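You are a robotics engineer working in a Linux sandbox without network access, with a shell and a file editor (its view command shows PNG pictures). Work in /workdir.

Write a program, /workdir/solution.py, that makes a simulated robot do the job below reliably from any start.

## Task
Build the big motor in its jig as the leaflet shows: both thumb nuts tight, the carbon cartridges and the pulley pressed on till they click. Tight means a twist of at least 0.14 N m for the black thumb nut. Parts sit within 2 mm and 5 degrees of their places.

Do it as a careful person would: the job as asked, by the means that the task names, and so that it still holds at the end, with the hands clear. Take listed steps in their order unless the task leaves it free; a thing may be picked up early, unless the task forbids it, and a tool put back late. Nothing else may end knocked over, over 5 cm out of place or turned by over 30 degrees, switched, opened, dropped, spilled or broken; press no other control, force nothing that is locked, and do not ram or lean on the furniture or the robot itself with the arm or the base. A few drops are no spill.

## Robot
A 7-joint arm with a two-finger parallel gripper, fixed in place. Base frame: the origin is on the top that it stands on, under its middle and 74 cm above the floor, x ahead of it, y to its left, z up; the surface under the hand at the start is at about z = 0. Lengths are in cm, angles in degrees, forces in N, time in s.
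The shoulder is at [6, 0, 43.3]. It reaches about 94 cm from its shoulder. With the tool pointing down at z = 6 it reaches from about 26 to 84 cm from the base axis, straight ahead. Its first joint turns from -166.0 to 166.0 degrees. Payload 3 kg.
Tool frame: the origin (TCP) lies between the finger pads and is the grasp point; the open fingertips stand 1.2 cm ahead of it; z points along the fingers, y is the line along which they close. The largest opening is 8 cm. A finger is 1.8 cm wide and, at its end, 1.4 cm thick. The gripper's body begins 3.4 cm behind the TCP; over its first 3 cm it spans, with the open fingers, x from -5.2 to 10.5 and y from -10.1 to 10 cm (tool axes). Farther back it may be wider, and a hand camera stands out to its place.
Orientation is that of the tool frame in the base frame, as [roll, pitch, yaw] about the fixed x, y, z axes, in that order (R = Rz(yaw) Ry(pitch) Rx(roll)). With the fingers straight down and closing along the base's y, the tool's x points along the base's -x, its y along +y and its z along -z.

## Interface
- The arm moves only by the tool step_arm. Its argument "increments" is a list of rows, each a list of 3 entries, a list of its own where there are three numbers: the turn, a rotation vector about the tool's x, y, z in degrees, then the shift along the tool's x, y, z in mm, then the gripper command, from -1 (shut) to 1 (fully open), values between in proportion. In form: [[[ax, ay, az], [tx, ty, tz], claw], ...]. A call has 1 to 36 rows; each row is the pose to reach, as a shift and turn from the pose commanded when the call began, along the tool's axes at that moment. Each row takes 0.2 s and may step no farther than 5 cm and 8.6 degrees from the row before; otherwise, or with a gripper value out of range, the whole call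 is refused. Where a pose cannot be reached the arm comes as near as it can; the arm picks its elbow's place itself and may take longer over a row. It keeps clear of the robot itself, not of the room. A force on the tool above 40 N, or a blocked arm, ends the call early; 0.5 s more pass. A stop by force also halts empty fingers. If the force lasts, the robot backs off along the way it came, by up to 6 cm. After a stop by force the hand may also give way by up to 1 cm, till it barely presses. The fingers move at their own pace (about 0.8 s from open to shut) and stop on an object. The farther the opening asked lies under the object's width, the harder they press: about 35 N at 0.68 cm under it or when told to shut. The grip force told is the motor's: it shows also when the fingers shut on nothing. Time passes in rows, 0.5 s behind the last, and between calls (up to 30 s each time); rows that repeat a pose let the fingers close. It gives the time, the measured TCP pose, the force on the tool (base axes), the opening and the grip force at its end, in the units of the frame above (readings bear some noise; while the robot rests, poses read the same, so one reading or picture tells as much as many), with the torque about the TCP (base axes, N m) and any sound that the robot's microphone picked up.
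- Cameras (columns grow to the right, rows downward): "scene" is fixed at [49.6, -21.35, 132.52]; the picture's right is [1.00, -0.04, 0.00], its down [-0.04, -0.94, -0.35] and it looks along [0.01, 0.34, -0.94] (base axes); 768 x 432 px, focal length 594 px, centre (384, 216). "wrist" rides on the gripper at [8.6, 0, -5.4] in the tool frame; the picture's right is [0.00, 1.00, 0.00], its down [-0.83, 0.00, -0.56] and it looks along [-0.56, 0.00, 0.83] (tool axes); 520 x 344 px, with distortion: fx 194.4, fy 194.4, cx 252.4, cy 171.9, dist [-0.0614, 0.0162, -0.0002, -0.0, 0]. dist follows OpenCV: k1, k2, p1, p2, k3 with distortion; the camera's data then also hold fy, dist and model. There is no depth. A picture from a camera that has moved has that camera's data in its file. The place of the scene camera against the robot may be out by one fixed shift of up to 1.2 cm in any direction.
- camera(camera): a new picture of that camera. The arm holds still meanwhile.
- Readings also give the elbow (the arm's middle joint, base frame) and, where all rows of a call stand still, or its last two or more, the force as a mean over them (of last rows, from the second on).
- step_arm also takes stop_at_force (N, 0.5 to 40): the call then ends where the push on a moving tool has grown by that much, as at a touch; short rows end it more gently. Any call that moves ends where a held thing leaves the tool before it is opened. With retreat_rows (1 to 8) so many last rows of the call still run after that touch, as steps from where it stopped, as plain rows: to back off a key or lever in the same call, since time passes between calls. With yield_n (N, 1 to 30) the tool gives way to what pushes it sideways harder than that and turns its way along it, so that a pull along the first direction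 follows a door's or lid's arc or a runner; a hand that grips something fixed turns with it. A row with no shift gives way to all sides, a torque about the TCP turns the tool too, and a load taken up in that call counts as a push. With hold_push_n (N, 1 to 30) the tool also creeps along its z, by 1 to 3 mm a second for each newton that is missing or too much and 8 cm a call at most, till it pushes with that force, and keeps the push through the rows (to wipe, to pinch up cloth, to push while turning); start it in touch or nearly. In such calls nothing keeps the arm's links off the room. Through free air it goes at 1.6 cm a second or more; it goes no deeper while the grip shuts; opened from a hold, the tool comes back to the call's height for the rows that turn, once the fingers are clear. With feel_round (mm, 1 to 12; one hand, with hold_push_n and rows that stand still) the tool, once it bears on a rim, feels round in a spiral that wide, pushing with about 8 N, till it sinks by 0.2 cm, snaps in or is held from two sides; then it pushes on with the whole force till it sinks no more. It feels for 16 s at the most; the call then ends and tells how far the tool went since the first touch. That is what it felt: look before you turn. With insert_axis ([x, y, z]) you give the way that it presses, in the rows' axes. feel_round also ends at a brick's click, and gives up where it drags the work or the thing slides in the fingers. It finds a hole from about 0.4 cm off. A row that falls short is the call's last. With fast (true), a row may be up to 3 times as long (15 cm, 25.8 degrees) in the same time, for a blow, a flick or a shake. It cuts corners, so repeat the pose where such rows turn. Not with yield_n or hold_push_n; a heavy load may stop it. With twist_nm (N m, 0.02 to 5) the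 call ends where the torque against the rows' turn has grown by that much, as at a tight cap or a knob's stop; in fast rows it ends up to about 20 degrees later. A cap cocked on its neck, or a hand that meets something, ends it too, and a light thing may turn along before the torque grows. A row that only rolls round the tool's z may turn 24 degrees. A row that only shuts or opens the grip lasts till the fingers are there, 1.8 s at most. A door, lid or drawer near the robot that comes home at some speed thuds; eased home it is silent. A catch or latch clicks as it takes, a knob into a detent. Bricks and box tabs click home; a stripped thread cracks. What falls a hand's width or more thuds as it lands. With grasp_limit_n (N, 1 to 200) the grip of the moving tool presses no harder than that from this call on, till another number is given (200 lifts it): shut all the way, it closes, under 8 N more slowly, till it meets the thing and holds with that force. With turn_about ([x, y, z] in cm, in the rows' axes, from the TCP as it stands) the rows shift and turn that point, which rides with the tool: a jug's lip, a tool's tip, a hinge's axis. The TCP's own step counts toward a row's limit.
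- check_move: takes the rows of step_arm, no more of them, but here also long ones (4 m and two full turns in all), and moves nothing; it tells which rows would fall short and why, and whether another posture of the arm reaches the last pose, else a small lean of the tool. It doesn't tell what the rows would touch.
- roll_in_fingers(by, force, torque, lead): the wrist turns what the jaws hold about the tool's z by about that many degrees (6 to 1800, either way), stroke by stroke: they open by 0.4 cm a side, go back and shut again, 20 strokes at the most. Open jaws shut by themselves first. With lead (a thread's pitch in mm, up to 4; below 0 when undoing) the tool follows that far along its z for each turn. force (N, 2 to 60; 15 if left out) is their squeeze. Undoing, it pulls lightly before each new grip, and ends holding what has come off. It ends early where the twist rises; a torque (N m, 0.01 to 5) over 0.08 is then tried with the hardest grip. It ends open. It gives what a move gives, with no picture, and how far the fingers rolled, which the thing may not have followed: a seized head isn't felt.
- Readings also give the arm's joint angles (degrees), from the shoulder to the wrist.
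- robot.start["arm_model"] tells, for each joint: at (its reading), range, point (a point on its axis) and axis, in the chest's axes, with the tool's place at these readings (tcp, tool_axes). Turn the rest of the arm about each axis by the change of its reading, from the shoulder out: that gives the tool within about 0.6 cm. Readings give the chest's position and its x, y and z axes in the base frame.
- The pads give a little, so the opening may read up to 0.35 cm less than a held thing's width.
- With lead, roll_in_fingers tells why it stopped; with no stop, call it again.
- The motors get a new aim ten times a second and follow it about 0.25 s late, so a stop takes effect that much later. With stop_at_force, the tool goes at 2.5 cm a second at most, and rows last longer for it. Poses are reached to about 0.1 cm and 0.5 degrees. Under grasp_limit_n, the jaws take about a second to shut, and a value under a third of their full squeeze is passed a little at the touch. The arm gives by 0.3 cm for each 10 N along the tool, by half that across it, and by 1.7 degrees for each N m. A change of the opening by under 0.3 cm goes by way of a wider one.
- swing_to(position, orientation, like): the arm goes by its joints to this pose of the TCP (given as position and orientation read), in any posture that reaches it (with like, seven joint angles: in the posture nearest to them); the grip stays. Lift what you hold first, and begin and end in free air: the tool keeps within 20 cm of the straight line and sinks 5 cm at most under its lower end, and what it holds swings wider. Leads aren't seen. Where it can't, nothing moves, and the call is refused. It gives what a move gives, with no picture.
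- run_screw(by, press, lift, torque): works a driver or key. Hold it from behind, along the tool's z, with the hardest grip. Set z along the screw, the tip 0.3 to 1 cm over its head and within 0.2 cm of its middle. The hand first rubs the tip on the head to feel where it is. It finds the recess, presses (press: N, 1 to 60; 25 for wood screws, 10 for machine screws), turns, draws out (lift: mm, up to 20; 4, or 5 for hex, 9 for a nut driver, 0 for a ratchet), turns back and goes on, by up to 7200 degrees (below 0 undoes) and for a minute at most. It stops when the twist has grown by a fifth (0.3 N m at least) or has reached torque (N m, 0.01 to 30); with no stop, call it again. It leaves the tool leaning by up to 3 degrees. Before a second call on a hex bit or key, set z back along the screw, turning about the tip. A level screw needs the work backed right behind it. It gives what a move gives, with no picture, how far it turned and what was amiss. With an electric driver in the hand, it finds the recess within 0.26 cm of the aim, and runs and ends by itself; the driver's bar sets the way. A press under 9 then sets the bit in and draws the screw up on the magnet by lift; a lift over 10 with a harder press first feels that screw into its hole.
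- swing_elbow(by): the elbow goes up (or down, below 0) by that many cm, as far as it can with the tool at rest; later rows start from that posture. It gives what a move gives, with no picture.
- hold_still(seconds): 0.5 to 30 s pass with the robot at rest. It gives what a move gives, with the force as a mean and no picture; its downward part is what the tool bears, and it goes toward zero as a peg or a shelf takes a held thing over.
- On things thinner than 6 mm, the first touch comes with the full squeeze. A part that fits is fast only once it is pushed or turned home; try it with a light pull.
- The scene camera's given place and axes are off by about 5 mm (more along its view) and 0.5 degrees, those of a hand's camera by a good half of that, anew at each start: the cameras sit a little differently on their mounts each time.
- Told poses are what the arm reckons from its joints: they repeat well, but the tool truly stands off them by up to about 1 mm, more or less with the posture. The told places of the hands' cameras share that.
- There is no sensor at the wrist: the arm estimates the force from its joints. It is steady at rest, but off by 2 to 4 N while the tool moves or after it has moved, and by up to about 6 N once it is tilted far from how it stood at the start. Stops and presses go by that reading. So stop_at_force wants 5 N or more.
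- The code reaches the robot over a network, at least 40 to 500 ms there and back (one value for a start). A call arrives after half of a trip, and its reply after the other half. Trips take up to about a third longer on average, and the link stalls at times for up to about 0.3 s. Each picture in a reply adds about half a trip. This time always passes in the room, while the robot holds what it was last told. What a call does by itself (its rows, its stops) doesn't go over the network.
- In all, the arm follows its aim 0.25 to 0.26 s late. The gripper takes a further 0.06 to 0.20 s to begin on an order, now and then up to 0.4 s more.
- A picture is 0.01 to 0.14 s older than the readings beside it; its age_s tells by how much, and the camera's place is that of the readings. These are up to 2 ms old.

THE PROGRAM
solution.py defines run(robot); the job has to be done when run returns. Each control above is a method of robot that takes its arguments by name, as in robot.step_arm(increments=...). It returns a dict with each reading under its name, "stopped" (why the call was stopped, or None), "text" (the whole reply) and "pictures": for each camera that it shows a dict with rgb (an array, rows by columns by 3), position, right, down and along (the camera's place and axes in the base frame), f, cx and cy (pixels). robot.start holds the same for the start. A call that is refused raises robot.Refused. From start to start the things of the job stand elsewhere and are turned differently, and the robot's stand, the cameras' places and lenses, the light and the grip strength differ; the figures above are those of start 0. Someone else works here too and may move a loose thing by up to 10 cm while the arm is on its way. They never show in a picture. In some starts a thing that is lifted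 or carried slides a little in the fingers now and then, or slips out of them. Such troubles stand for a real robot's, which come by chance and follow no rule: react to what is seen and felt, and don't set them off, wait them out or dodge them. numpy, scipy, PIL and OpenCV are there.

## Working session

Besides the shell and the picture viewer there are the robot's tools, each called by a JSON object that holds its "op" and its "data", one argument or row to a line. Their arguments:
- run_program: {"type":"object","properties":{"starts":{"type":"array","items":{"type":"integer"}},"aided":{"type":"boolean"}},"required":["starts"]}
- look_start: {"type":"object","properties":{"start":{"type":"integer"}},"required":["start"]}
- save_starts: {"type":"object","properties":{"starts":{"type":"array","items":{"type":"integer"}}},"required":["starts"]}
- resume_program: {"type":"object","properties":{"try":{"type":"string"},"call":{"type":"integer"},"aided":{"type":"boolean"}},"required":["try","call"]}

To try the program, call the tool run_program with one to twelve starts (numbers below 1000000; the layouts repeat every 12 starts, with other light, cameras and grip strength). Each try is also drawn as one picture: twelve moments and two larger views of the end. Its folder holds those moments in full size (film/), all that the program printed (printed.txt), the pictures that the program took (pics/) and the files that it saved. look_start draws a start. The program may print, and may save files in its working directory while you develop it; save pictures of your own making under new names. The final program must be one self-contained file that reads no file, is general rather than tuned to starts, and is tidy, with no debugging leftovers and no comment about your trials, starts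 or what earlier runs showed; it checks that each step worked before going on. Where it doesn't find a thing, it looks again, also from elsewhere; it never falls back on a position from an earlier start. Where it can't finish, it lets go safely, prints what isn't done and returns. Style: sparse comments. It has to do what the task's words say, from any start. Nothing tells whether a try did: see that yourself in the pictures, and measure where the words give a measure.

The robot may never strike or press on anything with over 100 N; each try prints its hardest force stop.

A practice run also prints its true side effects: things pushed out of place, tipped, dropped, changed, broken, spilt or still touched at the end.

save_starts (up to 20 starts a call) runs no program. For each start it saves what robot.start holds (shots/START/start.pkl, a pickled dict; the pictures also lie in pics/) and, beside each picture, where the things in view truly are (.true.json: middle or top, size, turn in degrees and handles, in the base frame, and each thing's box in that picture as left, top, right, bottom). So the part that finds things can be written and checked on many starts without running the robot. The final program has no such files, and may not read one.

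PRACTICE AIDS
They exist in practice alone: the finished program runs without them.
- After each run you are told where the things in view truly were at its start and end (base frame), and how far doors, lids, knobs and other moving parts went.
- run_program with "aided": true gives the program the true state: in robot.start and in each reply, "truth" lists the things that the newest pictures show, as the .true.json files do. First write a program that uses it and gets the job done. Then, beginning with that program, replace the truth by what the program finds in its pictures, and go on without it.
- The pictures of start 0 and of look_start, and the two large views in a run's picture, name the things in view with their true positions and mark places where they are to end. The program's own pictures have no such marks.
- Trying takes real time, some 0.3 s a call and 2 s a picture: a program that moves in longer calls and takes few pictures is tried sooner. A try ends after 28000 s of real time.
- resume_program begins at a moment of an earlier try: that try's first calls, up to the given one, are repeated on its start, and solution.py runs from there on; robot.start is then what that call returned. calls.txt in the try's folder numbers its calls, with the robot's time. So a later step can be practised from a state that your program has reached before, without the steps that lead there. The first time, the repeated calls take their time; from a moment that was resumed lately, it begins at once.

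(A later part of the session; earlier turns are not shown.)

```bash
cd /workdir && cat src/a_geom.py src/c_view.py
```

```text
import contextlib
import functools
import itertools
import math

import cv2
import numpy as np
from scipy.spatial import ConvexHull
from scipy.spatial.transform import Rotation

X, Y, Z = np.eye(3)


# ---------------------------------------------------------------- geometry

def unit(v):
    v = np.asarray(v, float)
    return v / np.maximum(np.linalg.norm(v, axis=-1, keepdims=True), 1e-12)


def norm(v):
    return float(np.linalg.norm(v))


def angle(a, b):
    return float(np.degrees(np.arccos(np.clip(unit(a) @ unit(b), -1, 1))))


def wrap(a, period=360.):
    return (a + period / 2) % period - period / 2


def heading(v):
    return float(np.degrees(np.arctan2(v[1], v[0])))


def rot(v):
    return cv2.Rodrigues(np.radians(np.asarray(v, float)))[0]


def rotvec(R):
    return np.degrees(Rotation.from_matrix(R).as_rotvec())


def turn_onto(a, b):
    n = np.cross(a, b)
    if norm(n) < 1e-9:
        n = np.cross(a, X if abs(a[0]) < .9 else Y)
    return rot(unit(n) * angle(a, b))


class Pose:
    def __init__(self, p=(0, 0, 0), R=None):
        self.p = np.array(p, float)
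        self.R = np.eye(3) if R is None else np.array(R, float)

    def __matmul__(self, other):
        return Pose(self(other.p), self.R @ other.R)

    def __call__(self, points):
        return np.asarray(points, float) @ self.R.T + self.p

    def local(self, points):
        return (np.asarray(points, float) - self.p) @ self.R

    def inv(self):
        return Pose(-self.p @ self.R, self.R.T)

    def moved(self, shift):
        return Pose(self.p + shift, self.R)

    def turned(self, v, about=None):
        R, about = rot(v), self.p if about is None else about
        return Pose(about + R @ (self.p - about), R @ self.R)

    def toward(self, other, share):
        return Pose(self.p + share * (other.p - self.p), self.R @ rot(share * rotvec(self.R.T @ other.R)))

    def gap(self, other):
        return norm(self.p - other.p), norm(rotvec(self.R.T @ other.R))

    @property
    def axis(self):
        return self.R[:, 2]

    @property
    def yaw(self):
        return heading(self.R[:, 0])


def at(x=0., y=0., z=0., yaw=0.):
    return Pose((x, y, z), rot(Z * yaw))


def arc(r, a0=0., a1=360., n=24, centre=(0, 0)):
    a = np.radians(np.linspace(a0, a1, n, endpoint=abs(a1 - a0) < 360))
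    return np.column_stack([np.cos(a), np.sin(a)]) * np.reshape(r, (-1, 1)) + centre


def rectangle(dx, dy, centre=(0, 0)):
    return np.array([(-1, -1), (1, -1), (1, 1), (-1, 1)]) * (dx / 2, dy / 2) + centre


def spaced(a, b, step):
    n = max(1, int(round(norm(np.subtract(b, a)) / step)))
    return a + np.subtract(b, a) * ((np.arange(n) + .5) / n)[:, None]


def lifted(xy, z):
    return np.column_stack([xy, np.broadcast_to(z, len(xy))])


def thinned(P, cell):
    return P[np.unique(np.round(P / cell), axis=0, return_index=True)[1]]


class Outline:
    """Signed distance to plane loops, kept as a table."""

    def __init__(self, loops):
        corners = np.vstack(loops)
        self.cell = max(.02, np.ptp(corners, axis=0).max() / 400)
        self.lo = corners.min(0) - 2
        self.size = np.ceil((corners.max(0) + 2 - self.lo) / self.cell).astype(int)
        inside = np.zeros(self.size[::-1], np.uint8)
        cv2.fillPoly(inside, [np.round((k - self.lo) / self.cell * 16).astype(np.int32) for k in loops], 1, shift=4)
        self.table = (cv2.distanceTransform(1 - inside, cv2.DIST_L2, 0)
                      - cv2.distanceTransform(inside, cv2.DIST_L2, 0) + inside) * self.cell

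    def __call__(self, u, v):
        u, v = (u - self.lo[0]) / self.cell, (v - self.lo[1]) / self.cell
        i, j = np.clip(u, 0, self.size[0] - 1), np.clip(v, 0, self.size[1] - 1)
        return self.table[(j + .5).astype(int), (i + .5).astype(int)] + np.hypot(u - i, v - j) * self.cell


class Lathe:
    """A turned body. The profile runs anticlockwise as (radius, height, material up to the next corner)."""

    def __init__(self, profile, centre=(0, 0)):
        self.centre = np.array([*centre, 0.])
        self.rz = np.array([k[:2] for k in profile], float)
        self.materials = [k[2] for k in profile]
        self.outline = Outline([np.where(self.rz[:, :1] == 0, self.rz - (1, 0), self.rz)])
        step = np.roll(self.rz, -1, 0) - self.rz
        self.normals = unit(step[:, ::-1] * (1, -1))
        self.spans = [(a, a + s, n, m) for a, s, n, m in zip(self.rz, step, self.normals, self.materials)
                      if max(a[0], a[0] + s[0]) > 0]

    def distance(self, P):
        return self.outline(np.hypot(P[..., 0] - self.centre[0], P[..., 1] - self.centre[1]), P[..., 2])

    def edges(self, eye, step):
        eye = eye - self.centre
        for k, (r, z) in enumerate(self.rz):
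            plain = self.materials[k] == self.materials[k - 1] and self.normals[k] @ self.normals[k - 1] > .9
            if r > 0 and not plain:
                ring = arc(1, n=max(10, int(6.3 * r / step)))
                yield lifted(r * ring, z) + self.centre, lifted(ring[:, ::-1] * (-1, 1), 0)
        for a, b, n, _ in self.spans:
            reach = np.hypot(*eye[:2]) * n[0]
            if n[0] > .3 and abs(a[0] * n[0] + (a[1] - eye[2]) * n[1]) < reach and norm(b - a) > .2:
                half = np.arccos((a[0] * n[0] + (a[1] - eye[2]) * n[1]) / reach)
                for phi in np.arctan2(eye[1], eye[0]) + half * np.array([-1, 1]):
                    a3, b3 = (np.array([r * np.cos(phi), r * np.sin(phi), z]) for r, z in (a, b))
                    P = spaced(a3, b3, step)
                    yield P + self.centre, np.tile(unit(b3 - a3), (len(P), 1))

    def surface(self, step):
        for a, b, n, material in self.spans:
            for r, z in spaced(a, b, step):
                ring = arc(1, n=max(4, int(6.3 * r / step)))
                yield lifted(r * ring, z) + self.centre, lifted(n[0] * ring, n[1]), material, norm(b - a)


class Prism:
    """An upright extrusion of an anticlockwise loop, with clockwise loops as holes."""

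    def __init__(self, loop, z0, z1, material, holes=()):
        self.loops = [np.array(k, float) for k in (loop, *holes)]
        self.z0, self.z1, self.material = z0, z1, material
        self.outline = Outline(self.loops)

    def distance(self, P):
        a, b = self.outline(P[..., 0], P[..., 1]), np.maximum(self.z0 - P[..., 2], P[..., 2] - self.z1)
        return np.where((a > 0) & (b > 0), np.hypot(a, b), np.maximum(a, b))

    def rim(self, loop, step):
        closed = np.vstack([loop, loop[:1]])
        run = np.r_[0, np.cumsum(np.linalg.norm(np.diff(closed, axis=0), axis=1))]
        s = spaced(np.zeros(1), run[-1:], min(step, run[-1] / 10))[:, 0]
        k = np.searchsorted(run, s) - 1
        along = unit(closed[k + 1] - closed[k])
        return closed[k] + along * (s - run[k])[:, None], along

    def edges(self, eye, step):
        for loop in self.loops:
            xy, along = self.rim(loop, step)
            for z in (self.z1, self.z0)[:1 + (self.z1 - self.z0 > .15)]:
                yield lifted(xy, z), lifted(along, 0)
            out = unit(np.roll(loop, -1, 0) - loop)[:, ::-1] * (1, -1)
            facing = np.sum(out * (eye[:2] - loop), 1) > 0
            marked = (np.sum(out * np.roll(out, 1, 0), 1) < .5) | (facing != np.roll(facing, 1))
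            if self.z1 - self.z0 > .4 and marked.any():
                z = spaced(np.array([self.z0]), np.array([self.z1]), step)[:, 0]
                P = lifted(np.repeat(loop[marked], len(z), 0), np.tile(z, marked.sum()))
                yield P, np.tile(Z, (len(P), 1))

    def surface(self, step):
        lo, hi = self.loops[0].min(0), self.loops[0].max(0)
        grid = np.mgrid[lo[0] + step / 3:hi[0]:step, lo[1] + step / 3:hi[1]:step].reshape(2, -1).T
        depth = -self.outline(*grid.T)
        grid = grid[depth > min(.1, depth.max(initial=0) / 2)]
        for z, n in ((self.z1, Z), (self.z0, -Z)):
            yield lifted(grid, z), np.tile(n, (len(grid), 1)), self.material, 2 * depth.max(initial=0)
        xy, along = self.rim(self.loops[0], step)
        for z in spaced(np.array([self.z0]), np.array([self.z1]), step)[:, 0]:
            yield lifted(xy, z), lifted(along[:, ::-1] * (1, -1), 0), self.material, self.z1 - self.z0


class Shape:
    """Bodies joined into one. `filled` adds room that is taken up by details with no edges to go by."""

    def __init__(self, *bodies, step=.25, filled=None):
        self.bodies = bodies
        patches = [k for b in bodies for k in b.surface(step)]
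        P = np.vstack([k[0] for k in patches])
        N = np.vstack([k[1] for k in patches])
        bare = self.distance(P + .08 * N) > 0
        self.points, self.normals = P[bare], N[bare]
        self.materials = np.concatenate([[k[2]] * len(k[0]) for k in patches])[bare]
        self.areas = step * np.concatenate([[min(step, k[3])] * len(k[0]) for k in patches])[bare]
        corners = np.vstack([k[0] for b in bodies + (filled,) if b for k in b.edges(50 * Z, step)])
        self.cloud = np.vstack([thinned(corners, .2), thinned(self.points, .7)])
        self.hull = corners[ConvexHull(corners).vertices]
        self.middle = (corners.min(0) + corners.max(0)) / 2
        self.radius = np.linalg.norm(corners - self.middle, axis=1).max()
        self.height = corners[:, 2].max()

    def distance(self, P):
        return np.min([b.distance(P) for b in self.bodies], 0)

    def edges(self, eye, step):
        found = [k for b in self.bodies for k in b.edges(eye, step)]
        P, T = (np.vstack(k) for k in zip(*found))
        keep = (self.distance(P) > -.05) & ~self.hides(P, eye)
        return P[keep], T[keep]

    def hides(self, P, eye, slack=.035):
        ray = unit(eye - P)
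        mid = np.sum((self.middle - P) * ray, 1)
        half = self.radius ** 2 - np.sum((P + mid[:, None] * ray - self.middle) ** 2, 1)
        near = (half > 0) & (mid + np.sqrt(np.abs(half)) > 0)
        hidden = np.zeros(len(P), bool)
        if near.any():
            half = np.sqrt(half[near])
            t0, t1 = np.maximum(.06, mid[near] - half), mid[near] + half
            t = t0[:, None] + (t1 - t0)[:, None] * np.linspace(0, 1, int(10 + 11 * min(self.radius, 6)))
            depth = self.distance(P[near, None] + t[..., None] * ray[near, None])
            hidden[near] = (depth < np.where(t < .6, -slack, -.005)).any(1)
        return hidden


class Group:
    """Shapes at fixed places, to be fitted as one."""

    def __init__(self, members, middle):
        self.members, self.middle = members, middle

    def edges(self, eye, step):
        found = []
        for shape, pose in self.members:
            P, T = shape.edges(pose.local(eye), step)
            P, T = pose(P), T @ pose.R.T
            for other, place in self.members:
                if place is not pose:
                    bare = ~other.hides(place.local(P), place.local(eye))
                    P, T = P[bare], T[bare]
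            found.append((P, T))
        return [np.vstack(k) for k in zip(*found)]


class Convex:
    def __init__(self, corners):
        self.corners = np.array(corners, float)
        self.planes = np.unique(ConvexHull(self.corners).equations.round(5), axis=0)

    def distance(self, P):
        return (P @ self.planes[:, :3].T + self.planes[:, 3]).max(-1)

    def hides(self, P, eye, margin):
        a = P @ self.planes[:, :3].T + self.planes[:, 3] - margin
        b = self.planes[:, :3] @ eye + self.planes[:, 3] - margin
        t = a / np.where(np.abs(a - b) < 1e-9, 1e-9, a - b)
        return np.where(a > b, t, 0).max(1).clip(0) < np.where(a < b, t, 1).min(1).clip(None, 1)

    def rims(self, step):
        on = np.abs(self.corners @ self.planes[:, :3].T + self.planes[:, 3]) < 1e-3
        pairs = itertools.combinations(range(len(on)), 2)
        return np.vstack([spaced(*self.corners[[i, j]], step) for i, j in pairs if (on[i] & on[j]).sum() > 1])


def block(xs, ys, zs):
    return list(itertools.product(xs, ys, zs))


# ---------------------------------------------------------------- pictures and model fitting

class View:
    """A wrist picture. `tool` and `width` tell where the hand was, `lens` how the camera sits on it."""

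    def __init__(self, picture, tool, width, lens):
        self.tool, self.width, self.lens = tool, width, lens
        self.focal = np.array([picture["f"], picture.get("fy", picture["f"])])
        self.centre = np.array([picture["cx"], picture["cy"]]) - .5
        self.dist = np.array(picture.get("dist", np.zeros(5)), float)
        self.rgb = picture["rgb"]
        self.smooth = cv2.GaussianBlur(self.rgb.astype(np.float32), (0, 0), .6)
        self.size = np.array(self.rgb.shape[1::-1])

    @property
    def camera(self):
        return self.tool @ self.lens

    def project(self, P, camera=None):
        Q = (camera or self.camera).local(P)
        x, y = Q[..., 0] / np.maximum(Q[..., 2], .1), Q[..., 1] / np.maximum(Q[..., 2], .1)
        k1, k2, p1, p2, k3 = self.dist
        r2 = np.minimum(x * x + y * y, 4)
        gain = 1 + r2 * (k1 + r2 * (k2 + r2 * k3))
        return np.stack([x * gain + 2 * p1 * x * y + p2 * (r2 + 2 * x * x),
                         y * gain + 2 * p2 * x * y + p1 * (r2 + 2 * y * y)], -1) * self.focal + self.centre

    def rays(self, every):
        """The line of sight of every so many pixels."""
        uv = np.mgrid[:self.size[1]:every, :self.size[0]:every][::-1].reshape(2, -1).T + (every - 1) / 2
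        flat = cv2.undistortPoints(((uv - self.centre) / self.focal)[:, None], np.eye(3), self.dist)[:, 0]
        return unit(lifted(flat, 1)) @ self.camera.R.T

    def spread(self, flags, every):
        """Flags for the rays as a picture."""
        flags = flags.reshape(-(-self.size[::-1] // every))
        return flags.repeat(every, 0).repeat(every, 1)[:self.size[1], :self.size[0]]

    def scale(self, point):
        return self.focal[0] / norm(self.camera.p - point)

    def shows(self, P, margin=.25, border=4):
        uv = self.project(P)
        seen = ((uv > border) & (uv < self.size - 1 - border)).all(1) & (self.camera.local(P)[:, 2] > 1)
        Q, eye = self.tool.local(P), self.tool.local(self.camera.p)
        seen &= ~PALM.hides(Q, eye, .3)
        for side in (1, -1):
            shift = Y * self.width / 2
            for piece in FINGER:
                seen &= ~piece.hides(Q * (1, side, 1) - shift, eye * (1, side, 1) - shift, margin)
        return seen


def sample(image, uv):
    flat = np.asarray(uv, np.float32).reshape(-1, 2)
    padded = np.vstack([flat, np.zeros((-len(flat) % 1024, 2), np.float32)]).reshape(-1, 1024, 2)
    if not len(flat):
        return np.zeros(uv.shape[:-1] + image.shape[2:], np.float32)
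    out = cv2.remap(image, padded, None, cv2.INTER_LINEAR, borderMode=cv2.BORDER_REPLICATE)
    return out.reshape((-1,) + image.shape[2:])[:len(flat)].reshape(uv.shape[:-1] + image.shape[2:])


def seen_edges(view, shape, pose, others=(), spacing=2.5, margin=.25):
    """Edge points of a shape that the view shows: in the shape's frame, in pixels, and their normals."""
    eye = view.camera.p
    P, T = shape.edges(pose.local(eye), max(.12, spacing / view.scale(pose(shape.middle))))
    W = pose(P)
    keep = view.shows(W, margin)
    for other in others:
        keep[keep] = ~other.shape.hides(other.pose.local(W[keep]), other.pose.local(eye), .02)
    P, T, W = P[keep], T[keep], W[keep]
    uv = view.project(W)
    along = unit(view.project(pose(P + .02 * T)) - uv)
    return P, uv, along[:, ::-1] * (1, -1)


def find_edges(view, uv, normal, reach):
    """Offset along each normal to the likeliest step in the picture, and how clear that step is."""
    s = np.arange(-reach - 1.5, reach + 1.51, .5)
    line = uv[:, None] + s[:, None] * normal[:, None]
    along = normal[:, None, ::-1] * (1, -1)
    colour = sum(sample(view.smooth, line + k * along) for k in (-.8, 0, .8)) / 3
    step = np.linalg.norm(colour[:, 2:] - colour[:, :-2], axis=2)
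    step /= 12 + .25 * colour.mean((1, 2))[:, None]
    s, left, mid, right = s[2:-2], step[:, :-2], step[:, 1:-1], step[:, 2:]
    merit = np.where((mid >= left) & (mid > right), mid ** .7, 0) * np.exp(-.5 * (s / (.6 * reach)) ** 2)
    k, rows = merit.argmax(1), np.arange(len(uv))
    a, b, c = left[rows, k], mid[rows, k], right[rows, k]
    offset = s[k] + .25 * np.clip((a - c) / np.minimum(a - 2 * b + c, -1e-6), -1, 1)
    return offset, np.where(merit[rows, k] > 0, np.clip((b - .06) / .3, 0, 1), 0)


def nudged(pose, x, pivot, axes=np.eye(3)):
    """The pose after a shift x[:3] and a turn x[3:] about its point `pivot`, both in the given axes."""
    return pose.turned(axes @ x[3:], pose(pivot)).moved(axes @ x[:3])


def leverage(view, W, normal, centre, axes=np.eye(3)):
    """Pixels that each edge point moves across its edge, per cm of shift and per degree of turn about the centre."""
    uv = view.project(W)
    push = np.column_stack([np.sum((view.project(W + .01 * k) - uv) * normal, 1) / .01 for k in np.eye(3)])
    return np.hstack([push @ axes, np.radians(np.cross(W - centre, push) @ axes)])


class Tracing:
    """The edges of a shape in one view, followed while its pose is corrected."""

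    def __init__(self, view, shape, pose, others=(), margin=.25):
        self.view = view
        self.points, _, self.normal = seen_edges(view, shape, pose, others, margin=margin)

    def match(self, pose, reach):
        uv = self.view.project(pose(self.points))
        offset, self.clearness = find_edges(self.view, uv, self.normal, reach)
        self.found = uv + offset[:, None] * self.normal

    def seek(self, pose, reach):
        """Match by the one shift of the whole outline that suits the picture best."""
        uv, along = self.view.project(pose(self.points)), self.normal[:, ::-1] * (1, -1)

        def merit(shift):
            across, lengthwise = (np.linalg.norm(sample(self.view.smooth, uv + shift + k) - sample(self.view.smooth, uv + shift - k),
                                                 axis=1) for k in (self.normal, along))
            return np.sqrt(np.maximum(across - lengthwise, 0)).sum()

        self.found = uv + max(np.mgrid[-reach:reach + 1, -reach:reach + 1].reshape(2, -1).T, key=merit)
        self.clearness = np.ones(len(uv))

    def misses(self, pose):
        return np.sum((self.found - self.view.project(pose(self.points))) * self.normal, 1)

    def weights(self, misses, reach):
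        return self.clearness / (1 + (misses / max(.45, reach / 3)) ** 2) ** 2


def refine(shape, pose, views, spread, axes=np.eye(3), others=lambda view: (), reaches=(3, 2, 1.5, 1.5), prior=None,
           margin=.25):
    """Fit the shape's edges to the views. `spread` is how far the pose may be off the prior, in cm and degrees."""
    prior, stiffness, traced = prior or pose, np.diag(1 / np.square(spread)), None
    for reach in reaches:
        if traced is None or traced.gap(pose)[0] > .15 or traced.gap(pose)[1] > 3:
            traced, tracings = pose, [Tracing(k, shape, pose, others(k), margin) for k in views]
        for k in tracings:
            k.match(pose, reach)
        J = np.vstack([leverage(k.view, pose(k.points), k.normal, pose(shape.middle), axes) for k in tracings])
        for _ in range(3):
            misses = [k.misses(pose) for k in tracings]
            weights = np.concatenate([k.weights(m, reach) for k, m in zip(tracings, misses)])
            off = np.r_[(pose(shape.middle) - prior(shape.middle)) @ axes, rotvec(pose.R @ prior.R.T) @ axes]
            x = np.linalg.solve(J.T @ (J * weights[:, None]) + stiffness,
                                J.T @ (weights * np.concatenate(misses)) - stiffness @ off)
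            pose = nudged(pose, x, shape.middle, axes)
    return pose


def calibrate(views, jig, lens, others):
    """Find the jig and the camera's true seat on the hand together. `lens` is corrected in place if they fit."""
    stiffness, told = np.diag(1 / np.square([3, 3, .05, .05, .05, 5, .3, .3, .6, .5, .5, .5])), Pose(lens.p, lens.R)
    for reach in (26, 12, 4, 3, 3, 2, 2, 1.5, 1.5):
        tracings = [Tracing(k, BELL, jig, others(k)) for k in views]
        for k in tracings:
            (k.seek if reach > 10 else k.match)(jig, reach)
        J = np.vstack([np.hstack([leverage(v, jig(k.points), k.normal, jig.p),
                                  -leverage(v, jig(k.points), k.normal, v.camera.p, v.tool.R @ told.R)])
                       for v, k in zip(views, tracings)])
        for _ in range(4):
            misses, error = [k.misses(jig) for k in tracings], told.inv() @ lens
            weights = np.concatenate([k.weights(m, reach) for k, m in zip(tracings, misses)])
            off = np.r_[0, 0, jig.p[2], rotvec(turn_onto(Z, jig.axis))[:2], 0, error.p, rotvec(error.R)]
            x = np.linalg.solve(J.T @ (J * weights[:, None]) + stiffness,
                                J.T @ (weights * np.concatenate(misses)) - stiffness @ off)
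            jig, moved = nudged(jig, x[:6], Z * 0), nudged(lens, x[6:], Z * 0, told.R)
            lens.p, lens.R = moved.p, moved.R
    note('jig', jig.p, jig.yaw, np.mean(np.abs(np.concatenate(misses)) < .7), lens.p)  #dev
    if np.mean(np.abs(np.concatenate(misses)) < .7) > .52:
        return at(*jig.p, jig.yaw)
    lens.p, lens.R = told.p, told.R
    return None


def agreement(shape, pose, views, others=lambda view: (), margin=.25):
    """For each edge point of the shape, how well the views show it just where it should be."""
    hits = []
    for view in views:
        tracing = Tracing(view, shape, pose, others(view), margin)
        tracing.match(pose, 1.5)
        hits.append(np.minimum(2.5 * tracing.clearness, 1) * np.exp(-.5 * (tracing.misses(pose) / .6) ** 2))
    return np.concatenate(hits)
```

```bash
cd /workdir && cat src/b_models.py src/d_room.py
```

```text
# ---------------------------------------------------------------- the hand

FINGER = [Convex(block((-.9, .9), (0, 1.45), (-.6, 1.2))),
          Convex(block((-.95, .95), (.7, 1.5), (-.55,)) + block((-1.05, 1.05), (1.6, 2.65), (-2.3,))),
          Convex(block((-1.05, 1.05), (1., 2.65), (-2.2, -3.5)))]
PALM = Convex(block((-1.45, 1.45), (-9.2, 9.2), (-3.4,)) + block((-1.8, 1.8), (-10.1, 10.1), (-4.1,))
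              + block((-2.2, 2.2), (-9.6, 9.6), (-9.6,)))
BODY = [PALM,
        Convex(block((-5.3, -2.9), (-1.62, 1.62), (-4.45, -9.))),
        Convex([(x, y, -d) for x, d in ((7.5, 6.3), (10.1, 4.8), (11.4, 6.9), (8.8, 8.4)) for y in (-1.3, 1.3)]),
        Convex([(x, y, -d) for x, d in ((2., 8.), (8., 6.4), (8.8, 8.4), (2., 9.6)) for y in (-.6, .6)]),
        Convex(block((-2.6, 2.6), (-9.6, 9.6), (-7.5, -9.6))),
        Convex(np.vstack([lifted(arc(r, n=8), z) for r, z in ((4.8, -9.5), (6.5, -13.), (6.5, -27.))]))]
FINGER_CORNERS, BODY_CORNERS = (np.vstack([k.corners for k in pieces]) for pieces in (FINGER, BODY))


def finger_corners(width):
    one = FINGER_CORNERS + Y * width / 2
    return np.vstack([one, one * (1, -1, 1)])


def finger_distances(Q, width):
    Q = np.stack([Q[..., 0], np.abs(Q[..., 1]) - width / 2, Q[..., 2]], -1)
    return np.min([piece.distance(Q) for piece in FINGER], 0)


def body_distances(Q):
    return np.min([piece.distance(Q) for piece in BODY], 0)


def finger_distance(Q, width):
    return finger_distances(Q[(np.abs(Q[:, 0]) < 3) & (np.abs(Q[:, 2] + 1) < 4)], width).min(initial=2.)


def body_distance(Q):
    return body_distances(Q[Q[:, 2] < -1.4]).min(initial=2.)


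# ---------------------------------------------------------------- the parts

UPRIGHT, SIDE, OVER = Y * 0, Y * 90, Y * 180


def hole(r, x=0., y=0.):
    return arc(r, 360, 0, 20, (x, y))


def sector(inner, outer, middle, half):
    return np.vstack([arc(outer, middle - half, middle + half, 14), arc(inner, middle + half, middle - half, 14)])


def turned(material, *corners, centre=(0, 0)):
    return Lathe([k if len(k) == 3 else (*k, material) for k in corners], centre)


def post(material, r, z0, z1, centre, bore=0., floor=0.):
    top = [(bore, z1), (bore, floor), (0, floor)] if bore else [(0, z1)]
    return turned(material, (0, z0), (r, z0), (r, z1), *top, centre=centre)


class Hold:
    """The pads close along `closing` on a part that is `width` thick along the line from a to b."""

    def __init__(self, a, b, width, closing=Y, cost=0., bites=(.85, .45)):
        self.a, self.b = (np.array(k, float) if np.ndim(k) else k * Z for k in (a, b))
        self.width, self.closing, self.cost, self.bites = width, np.array(closing, float), cost, bites


def by_faces(radius, height):
    return Hold((-radius, 0, height / 2), (radius, 0, height / 2), height, Z, 2., (.85,))


class Kind:
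    """`turns` equal looks per turn (0: round). `rests` are the ways it may lie, `stands` those it can be put down in."""

    def __init__(self, name, shape, holds, rests, turns=0, reversible=False, squeeze=15., stands=(UPRIGHT,)):
        self.name, self.shape, self.holds, self.turns = name, shape, holds, turns
        self.reversible, self.squeeze = reversible, squeeze
        self.colours = [k for k in sorted(set(shape.materials))
                        if shape.areas[shape.materials == k].sum() > .22 * shape.areas.sum()]
        self.rests, self.stands = [rot(k) for k in (UPRIGHT, *rests)], [rot(k) for k in stands]
        self.squat = shape.height < 1.2 * shape.radius

    def resting(self, R, xy, floor):
        return Pose((*(xy - (R @ self.shape.middle)[:2]), floor - (self.shape.hull @ R[2]).min()), R)

    def stances(self, pose, step=10, flips=True):
        """The poses in which the part fills the same space."""
        if not self.turns and abs(pose.axis[2]) < .97:
            side = unit(np.cross(Z, pose.axis))
            pose = Pose(pose.p, np.column_stack([np.cross(side, pose.axis), side, pose.axis]))
        poses = [pose] + [pose @ Pose(Z * self.shape.height, rot(Y * 180))] * (self.reversible and flips)
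        return [k @ at(yaw=a) for k in poses for a in range(0, 360, 360 // self.turns if self.turns else step)]

    def nearest(self, pose, wish):
        """Of the poses in which the part fills the same space, the one most like the wish."""
        poses = self.stances(pose, 360)
        if not self.turns:
            poses = [Pose(k.p, turn_onto(wish.axis, k.axis) @ wish.R) for k in poses]
        return min(poses, key=lambda k: k.gap(wish)[1])


def pole_kind(colour):
    holds = [Hold((*(1.82 * u), 0), (*(1.82 * u), 4.2), .77, (*u, 0), cost, ())
             for u, cost in zip(arc(1, 65, 115, 3), (1.5, 0, 1.5))]
    holds += [Hold((0, 1.28, 0), (0, 1.28, 4.2), 3.58, X, 1., (.8, .5, .26)),
              Hold((-.9, 1.9, 2.1), (.9, 1.9, 2.1), 4.2, Z, 2., (.75, .45, .2))]
    rests = [X * 90, X * -90, rotvec(rot(X * 90) @ rot(Z * 105))]
    return Kind(colour + " pole piece", Shape(Prism(sector(1.69, 2.2, 90, 54.5), 0, 4.2, colour)), holds, rests,
                turns=1, reversible=True, squeeze=30., stands=[UPRIGHT, X * -90, X * 90])


BEARING = Kind("ball bearing", Shape(turned(
    "race", (.42, .1), (.52, 0), (.62, 0, "seal"), (.93, 0), (1.1, 0), (1.1, .7), (.93, .7, "seal"),
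    (.62, .7), (.52, .7), (.42, .6))), [Hold(0, .7, 2.2), by_faces(1., .7)], [SIDE], reversible=True)
BLUE_POLE, RED_POLE = pole_kind("blue"), pole_kind("red")
ARMATURE = Kind("armature", Shape(turned(
    "mirror", (0, 0), (.29, 0), (.4, .12), (.4, 2.3, "mixed"), (1.52, 2.3, "mixed"), (1.52, 5., "mixed"),
    (.7, 5., "mixed"), (.7, 5.45, "mixed"), (2.26, 5.45, "copper"), (2.26, 5.73, "copper"), (.88, 5.75, "black"),
    (.4, 5.76), (.4, 10.8), (.29, 10.92), (0, 10.92))),
    [Hold(6.6, 10.9, .8)], [Y * 77, Y * 110], squeeze=30., stands=[Y * 77])
SPACER = Kind("brass spacer", Shape(turned(
    "brass", (.44, 0), (.64, 0), (.64, 1.6), (.44, 1.6))),
    [Hold(0, 1.6, 1.28)], [SIDE], reversible=True)
HOUSING = Kind("motor housing", Shape(turned("mirror", (2.45, 0), (2.65, 0), (2.65, 6), (2.45, 6)), step=.35),
               [Hold(0, 6, 5.3, bites=())], [SIDE], reversible=True, squeeze=25.)
PLATE = Kind("end plate", Shape(
    Prism(rectangle(8.6, 5.4), 0, 1, "steel",
          [hole(.31, 3.3), hole(.31, -3.3), hole(.35, 0, 2.04), hole(.35, 0, -2.04), hole(.68)]),
    turned("steel", (1.12, 1), (1.33, 1), (1.33, 1.4), (1.12, 1.4)), step=.35),
    [Hold(0, 1, 5.4, bites=()), Hold((-4.3, 0, .5), (4.3, 0, .5), 5.4, cost=3., bites=(.35,))], [OVER, SIDE, X * 90], turns=2,
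    squeeze=25., stands=[UPRIGHT, SIDE])
NUT = Kind("thumb nut", Shape(turned(
    "black", (.26, 0), (.65, 0), (.65, .4), (1.03, .4), (1.03, 1.4), (.26, 1.4))),
    [Hold(.4, 1.4, 2.05), by_faces(.65, 1.4)], [OVER, SIDE], stands=[UPRIGHT, SIDE])
CARTRIDGE = Kind("carbon cartridge", Shape(turned(
    "black", (0, 0), (.15, 0), (.28, .15), (.28, .5, "brass"), (.32, .5, "brass"), (.32, 1.6), (.58, 1.6), (.58, 2.75),
    (.52, 3), (.28, 3, "brass"), (0, 3)), step=.2), [Hold(2.1, 3, 1.2)], [SIDE, Y * 78, OVER], squeeze=30., stands=[Y * 78])
IMPELLER = Kind("impeller", Shape(
    turned("white", (.4, 0), (.68, 0), (.68, .92), (2.14, .92), (2.14, 1.07, "ribbed"), (.72, 1.07), (.72, 1.8), (.4, 1.8)),
    filled=turned("white", (.42, 1), (2.15, 1), (2.15, 1.8), (.42, 1.8))),
    [Hold(.9, 1.8, 4.25)], [OVER, Y * 32, SIDE], stands=[UPRIGHT, SIDE])
PULLEY = Kind("pulley", Shape(turned(
    "brass", (0, .9), (.42, .9), (.42, 0), (1.2, 0), (1.2, .3), (.95, .7), (1.2, 1.1), (1.2, 1.4), (0, 1.4))),
    [Hold(0, 1.4, 2.4), by_faces(1.1, 1.4)], [OVER, SIDE], squeeze=30., stands=[UPRIGHT, SIDE])
KIT = {BEARING: 2, BLUE_POLE: 1, RED_POLE: 1, ARMATURE: 1, SPACER: 1, HOUSING: 1, PLATE: 1, NUT: 2, CARTRIDGE: 2,
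       IMPELLER: 1, PULLEY: 1}


# ---------------------------------------------------------------- the jig, about the motor's axis at table level

BOARD_TOP, ROD_X, ROD_TOP = 1.8, 3.3, 10.6
BOARD = Convex(block((-36, 36), (-9, 23), (-1, BOARD_TOP)))
PLANK = Shape(Prism(rectangle(72, 32, (0, 7)), 0, BOARD_TOP, "wood"), step=2.)
LEAFLET = Convex(block((-33, 20), (24.5, 48), (0,)) + block((-33, 20), (39.3, 48), (27,)))
RAGS = [Convex(block((42, 64), (-10, 30), (0, 2)) + block((45, 64), (-8, 30), (5,))),
        Convex(block((20, 44), (26, 48), (0, 2)) + block((20, 44), (29, 48), (5,)))]
WORKSPACE = Convex(block((-48, 44), (-30, 28), (-1, 20)))
LABEL = Convex(block((-35.8, -25), (20.5, 23), (0, BOARD_TOP)))
STAND = Convex(block((-21, 14.6), (-12.6, 22.6), (6.8, 10.2)))
SLOTS = [sector(1.61, 2.24, a, 58) for a in (90, 270)]
BELL = Shape(
    Prism(rectangle(8.4, 5.6), BOARD_TOP, 2.4, "steel", [hole(.63)]),
    Prism(rectangle(4, .13, (0, 2.735)), 2.35, 2.42, "red"), Prism(rectangle(4, .13, (0, -2.735)), 2.35, 2.42, "blue"),
    Prism(arc(2.4, n=48), 2.4, 3.3, "steel", [k[::-1] for k in SLOTS] + [arc(1.24, 360, 0, 36)]),
    Prism(SLOTS[0], 2.8, 2.9, "red"), Prism(SLOTS[1], 2.8, 2.9, "blue"),
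    turned("steel", (.43, BOARD_TOP), (1.39, BOARD_TOP), (1.39, 3.2), (1.15, 3.2), (1.15, 2.95), (.43, 2.95)),
    *[turned("steel", (0, 2.4), (.21, 2.4), (.21, 9.3), (.25, 9.3), (.25, 10.5), (.15, ROD_TOP), (0, ROD_TOP),
             centre=(x, 0)) for x in (-ROD_X, ROD_X)], step=.3)
PEGS, CUP, SOCKETS = [(-12.5, -4.5), (12.5, -4.5)], (-13.5, 3.), [(18.6, -4.5), (23.6, -4.5)]
PEG_SHOULDER = 2.6
FIXTURES = [(Shape(body), at(*xy)) for body, places in (
    (Prism(rectangle(10.7, 7.8), BOARD_TOP, 2.6, "wood", [rectangle(8.6, 5.8)[::-1]]), [(0, 0)]),
    (turned("steel", (0, BOARD_TOP), (.5, BOARD_TOP), (.5, 2.6), (.33, 2.6), (.33, 3.25), (0, 3.25)), PEGS),
    (post("wood", 2., BOARD_TOP, 5.2, (0, 0), 1.55, BOARD_TOP + .1), [CUP]),
    (Prism(rectangle(.8, 6), BOARD_TOP, 3., "wood"), [(13, 4), (18, 4)]),
    (post("wood", .85, BOARD_TOP, 3.6, (0, 0), .35, BOARD_TOP + .1), SOCKETS),
    (post("steel", .35, BOARD_TOP, 2.6, (0, 0)), [(-28.5, 4), (28.5, 4)])) for xy in places]


# ---------------------------------------------------------------- what stands where

class Thing:
    def __init__(self, shape, pose, kind=None):
        self.shape, self.pose, self.kind = shape, pose, kind
        self.fitted, self.moves, self.misses = False, 0, 0

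    @property
    def middle(self):
        return self.pose(self.shape.middle)


class Room:
    def __init__(self):
        self.jig, self.parts, self.fixed, self.held, self.solids = None, [], [], None, [(STAND, Pose())]

    def set_jig(self, jig):
        self.jig = jig
        self.fixed = [Thing(BELL, jig)] + [Thing(shape, jig @ pose) for shape, pose in FIXTURES]
        self.solids = [(STAND, Pose())] + [(k, jig) for k in (LEAFLET, *RAGS)]

    def things(self, *without):
        return [k for k in self.fixed + self.parts if k is not self.held and k not in without]

    def loose(self, kind=None):
        return [k for k in self.parts if not k.fitted and k is not self.held and kind in (None, k.kind)]

    def lacks(self, kind):
        return sum(k.kind is kind for k in self.parts) < KIT[kind]

    def floor(self, P, margin=0.):
        """Height of the board or the table under these points."""
        if self.jig is None:
            return np.full(np.shape(P)[:-1], BOARD_TOP)
        inside = BOARD.distance(self.jig.local(P) * (1, 1, 0)) < margin
        return self.jig.p[2] + BOARD_TOP * inside

    def has_room_for(self, new):
        """Whether a part could be there without reaching into something else."""
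        P = new.pose(new.shape.cloud)
        return all(k.shape.distance(k.pose.local(P)).min() > -.3 for k in self.things(new)
                   if norm(k.middle - new.middle) < k.shape.radius + new.shape.radius)

    def supports(self, thing):
        """Whether the part's lowest point is about on the ground."""
        P = thing.pose(thing.shape.hull)
        return -.3 < (P[:, 2] - self.floor(P, -.3)).min() and (P[:, 2] - self.floor(P, 1.)).min() < 1.3

    def raises(self, thing):
        """Whether the part rests on something other than the ground."""
        return bool(thing.pose(thing.shape.hull)[:, 2].min() > self.floor(thing.middle, 2) + .5)

    def before(self, thing):
        return lambda view: self.in_the_way(view.camera.p, thing.middle, thing.shape.radius, thing)

    def in_the_way(self, eye, point, radius, *without):
        """The things that may hide something of a ball at this point."""
        ray, found = unit(eye - point), []
        for thing in self.things(*without):
            along = max(0., (thing.middle - point) @ ray)
            if norm(thing.middle - point - along * ray) < radius + thing.shape.radius:
                found.append(thing)
        return found


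class Obstacles:
    """All that the hand could touch near a place, for quick tests."""
    RIMS = {k: k.rims(.7) for k in (BOARD, STAND, LEAFLET, *RAGS)}

    def __init__(self, room, near, reach=20., without=(), extra=()):
        self.room = room
        clouds = [k.pose(k.shape.cloud) for k in room.things(*without) + list(extra)]
        clouds += [pose(self.RIMS[solid]) for solid, pose in room.solids]
        edge = room.jig(self.RIMS[BOARD]) if room.jig else np.zeros((0, 3))
        self.cloud, self.edge = (P[np.linalg.norm((P - near)[:, :2], axis=1) < reach] for P in (np.vstack(clouds), edge))

    def ground(self, tool, width):
        """How far the hand keeps off the table and the board; its body needs a little more than the fingers."""
        tips, body, Q = tool(finger_corners(width)), tool(BODY_CORNERS), tool.local(self.edge)
        tips, body = ((P[:, 2] - self.room.floor(P, .1)).min() for P in (tips, body))
        return min(tips, finger_distance(Q, width) - .1, body - .15, body_distance(Q) - .2)

    def gaps(self, tool, width, sweep=(Z * 0,)):
        """How far the fingers and the hand's body keep off, with the hand shifted by each of `sweep`."""
        sweep = np.array(sweep)[:, None]
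        Q = tool.local(self.cloud - sweep).reshape(-1, 3)
        tips, body = finger_distance(Q, width), body_distance(Q)
        corners = (tool(np.vstack([finger_corners(width), BODY_CORNERS])) + sweep).reshape(-1, 3)
        return tips, min(body, *[solid.distance(pose.local(corners)).min() for solid, pose in self.room.solids])

    def room_for(self, shape, pose):
        Q = pose.local(self.cloud)
        return shape.distance(Q[np.linalg.norm(Q - shape.middle, axis=1) < shape.radius + 4]).min(initial=4.)
```

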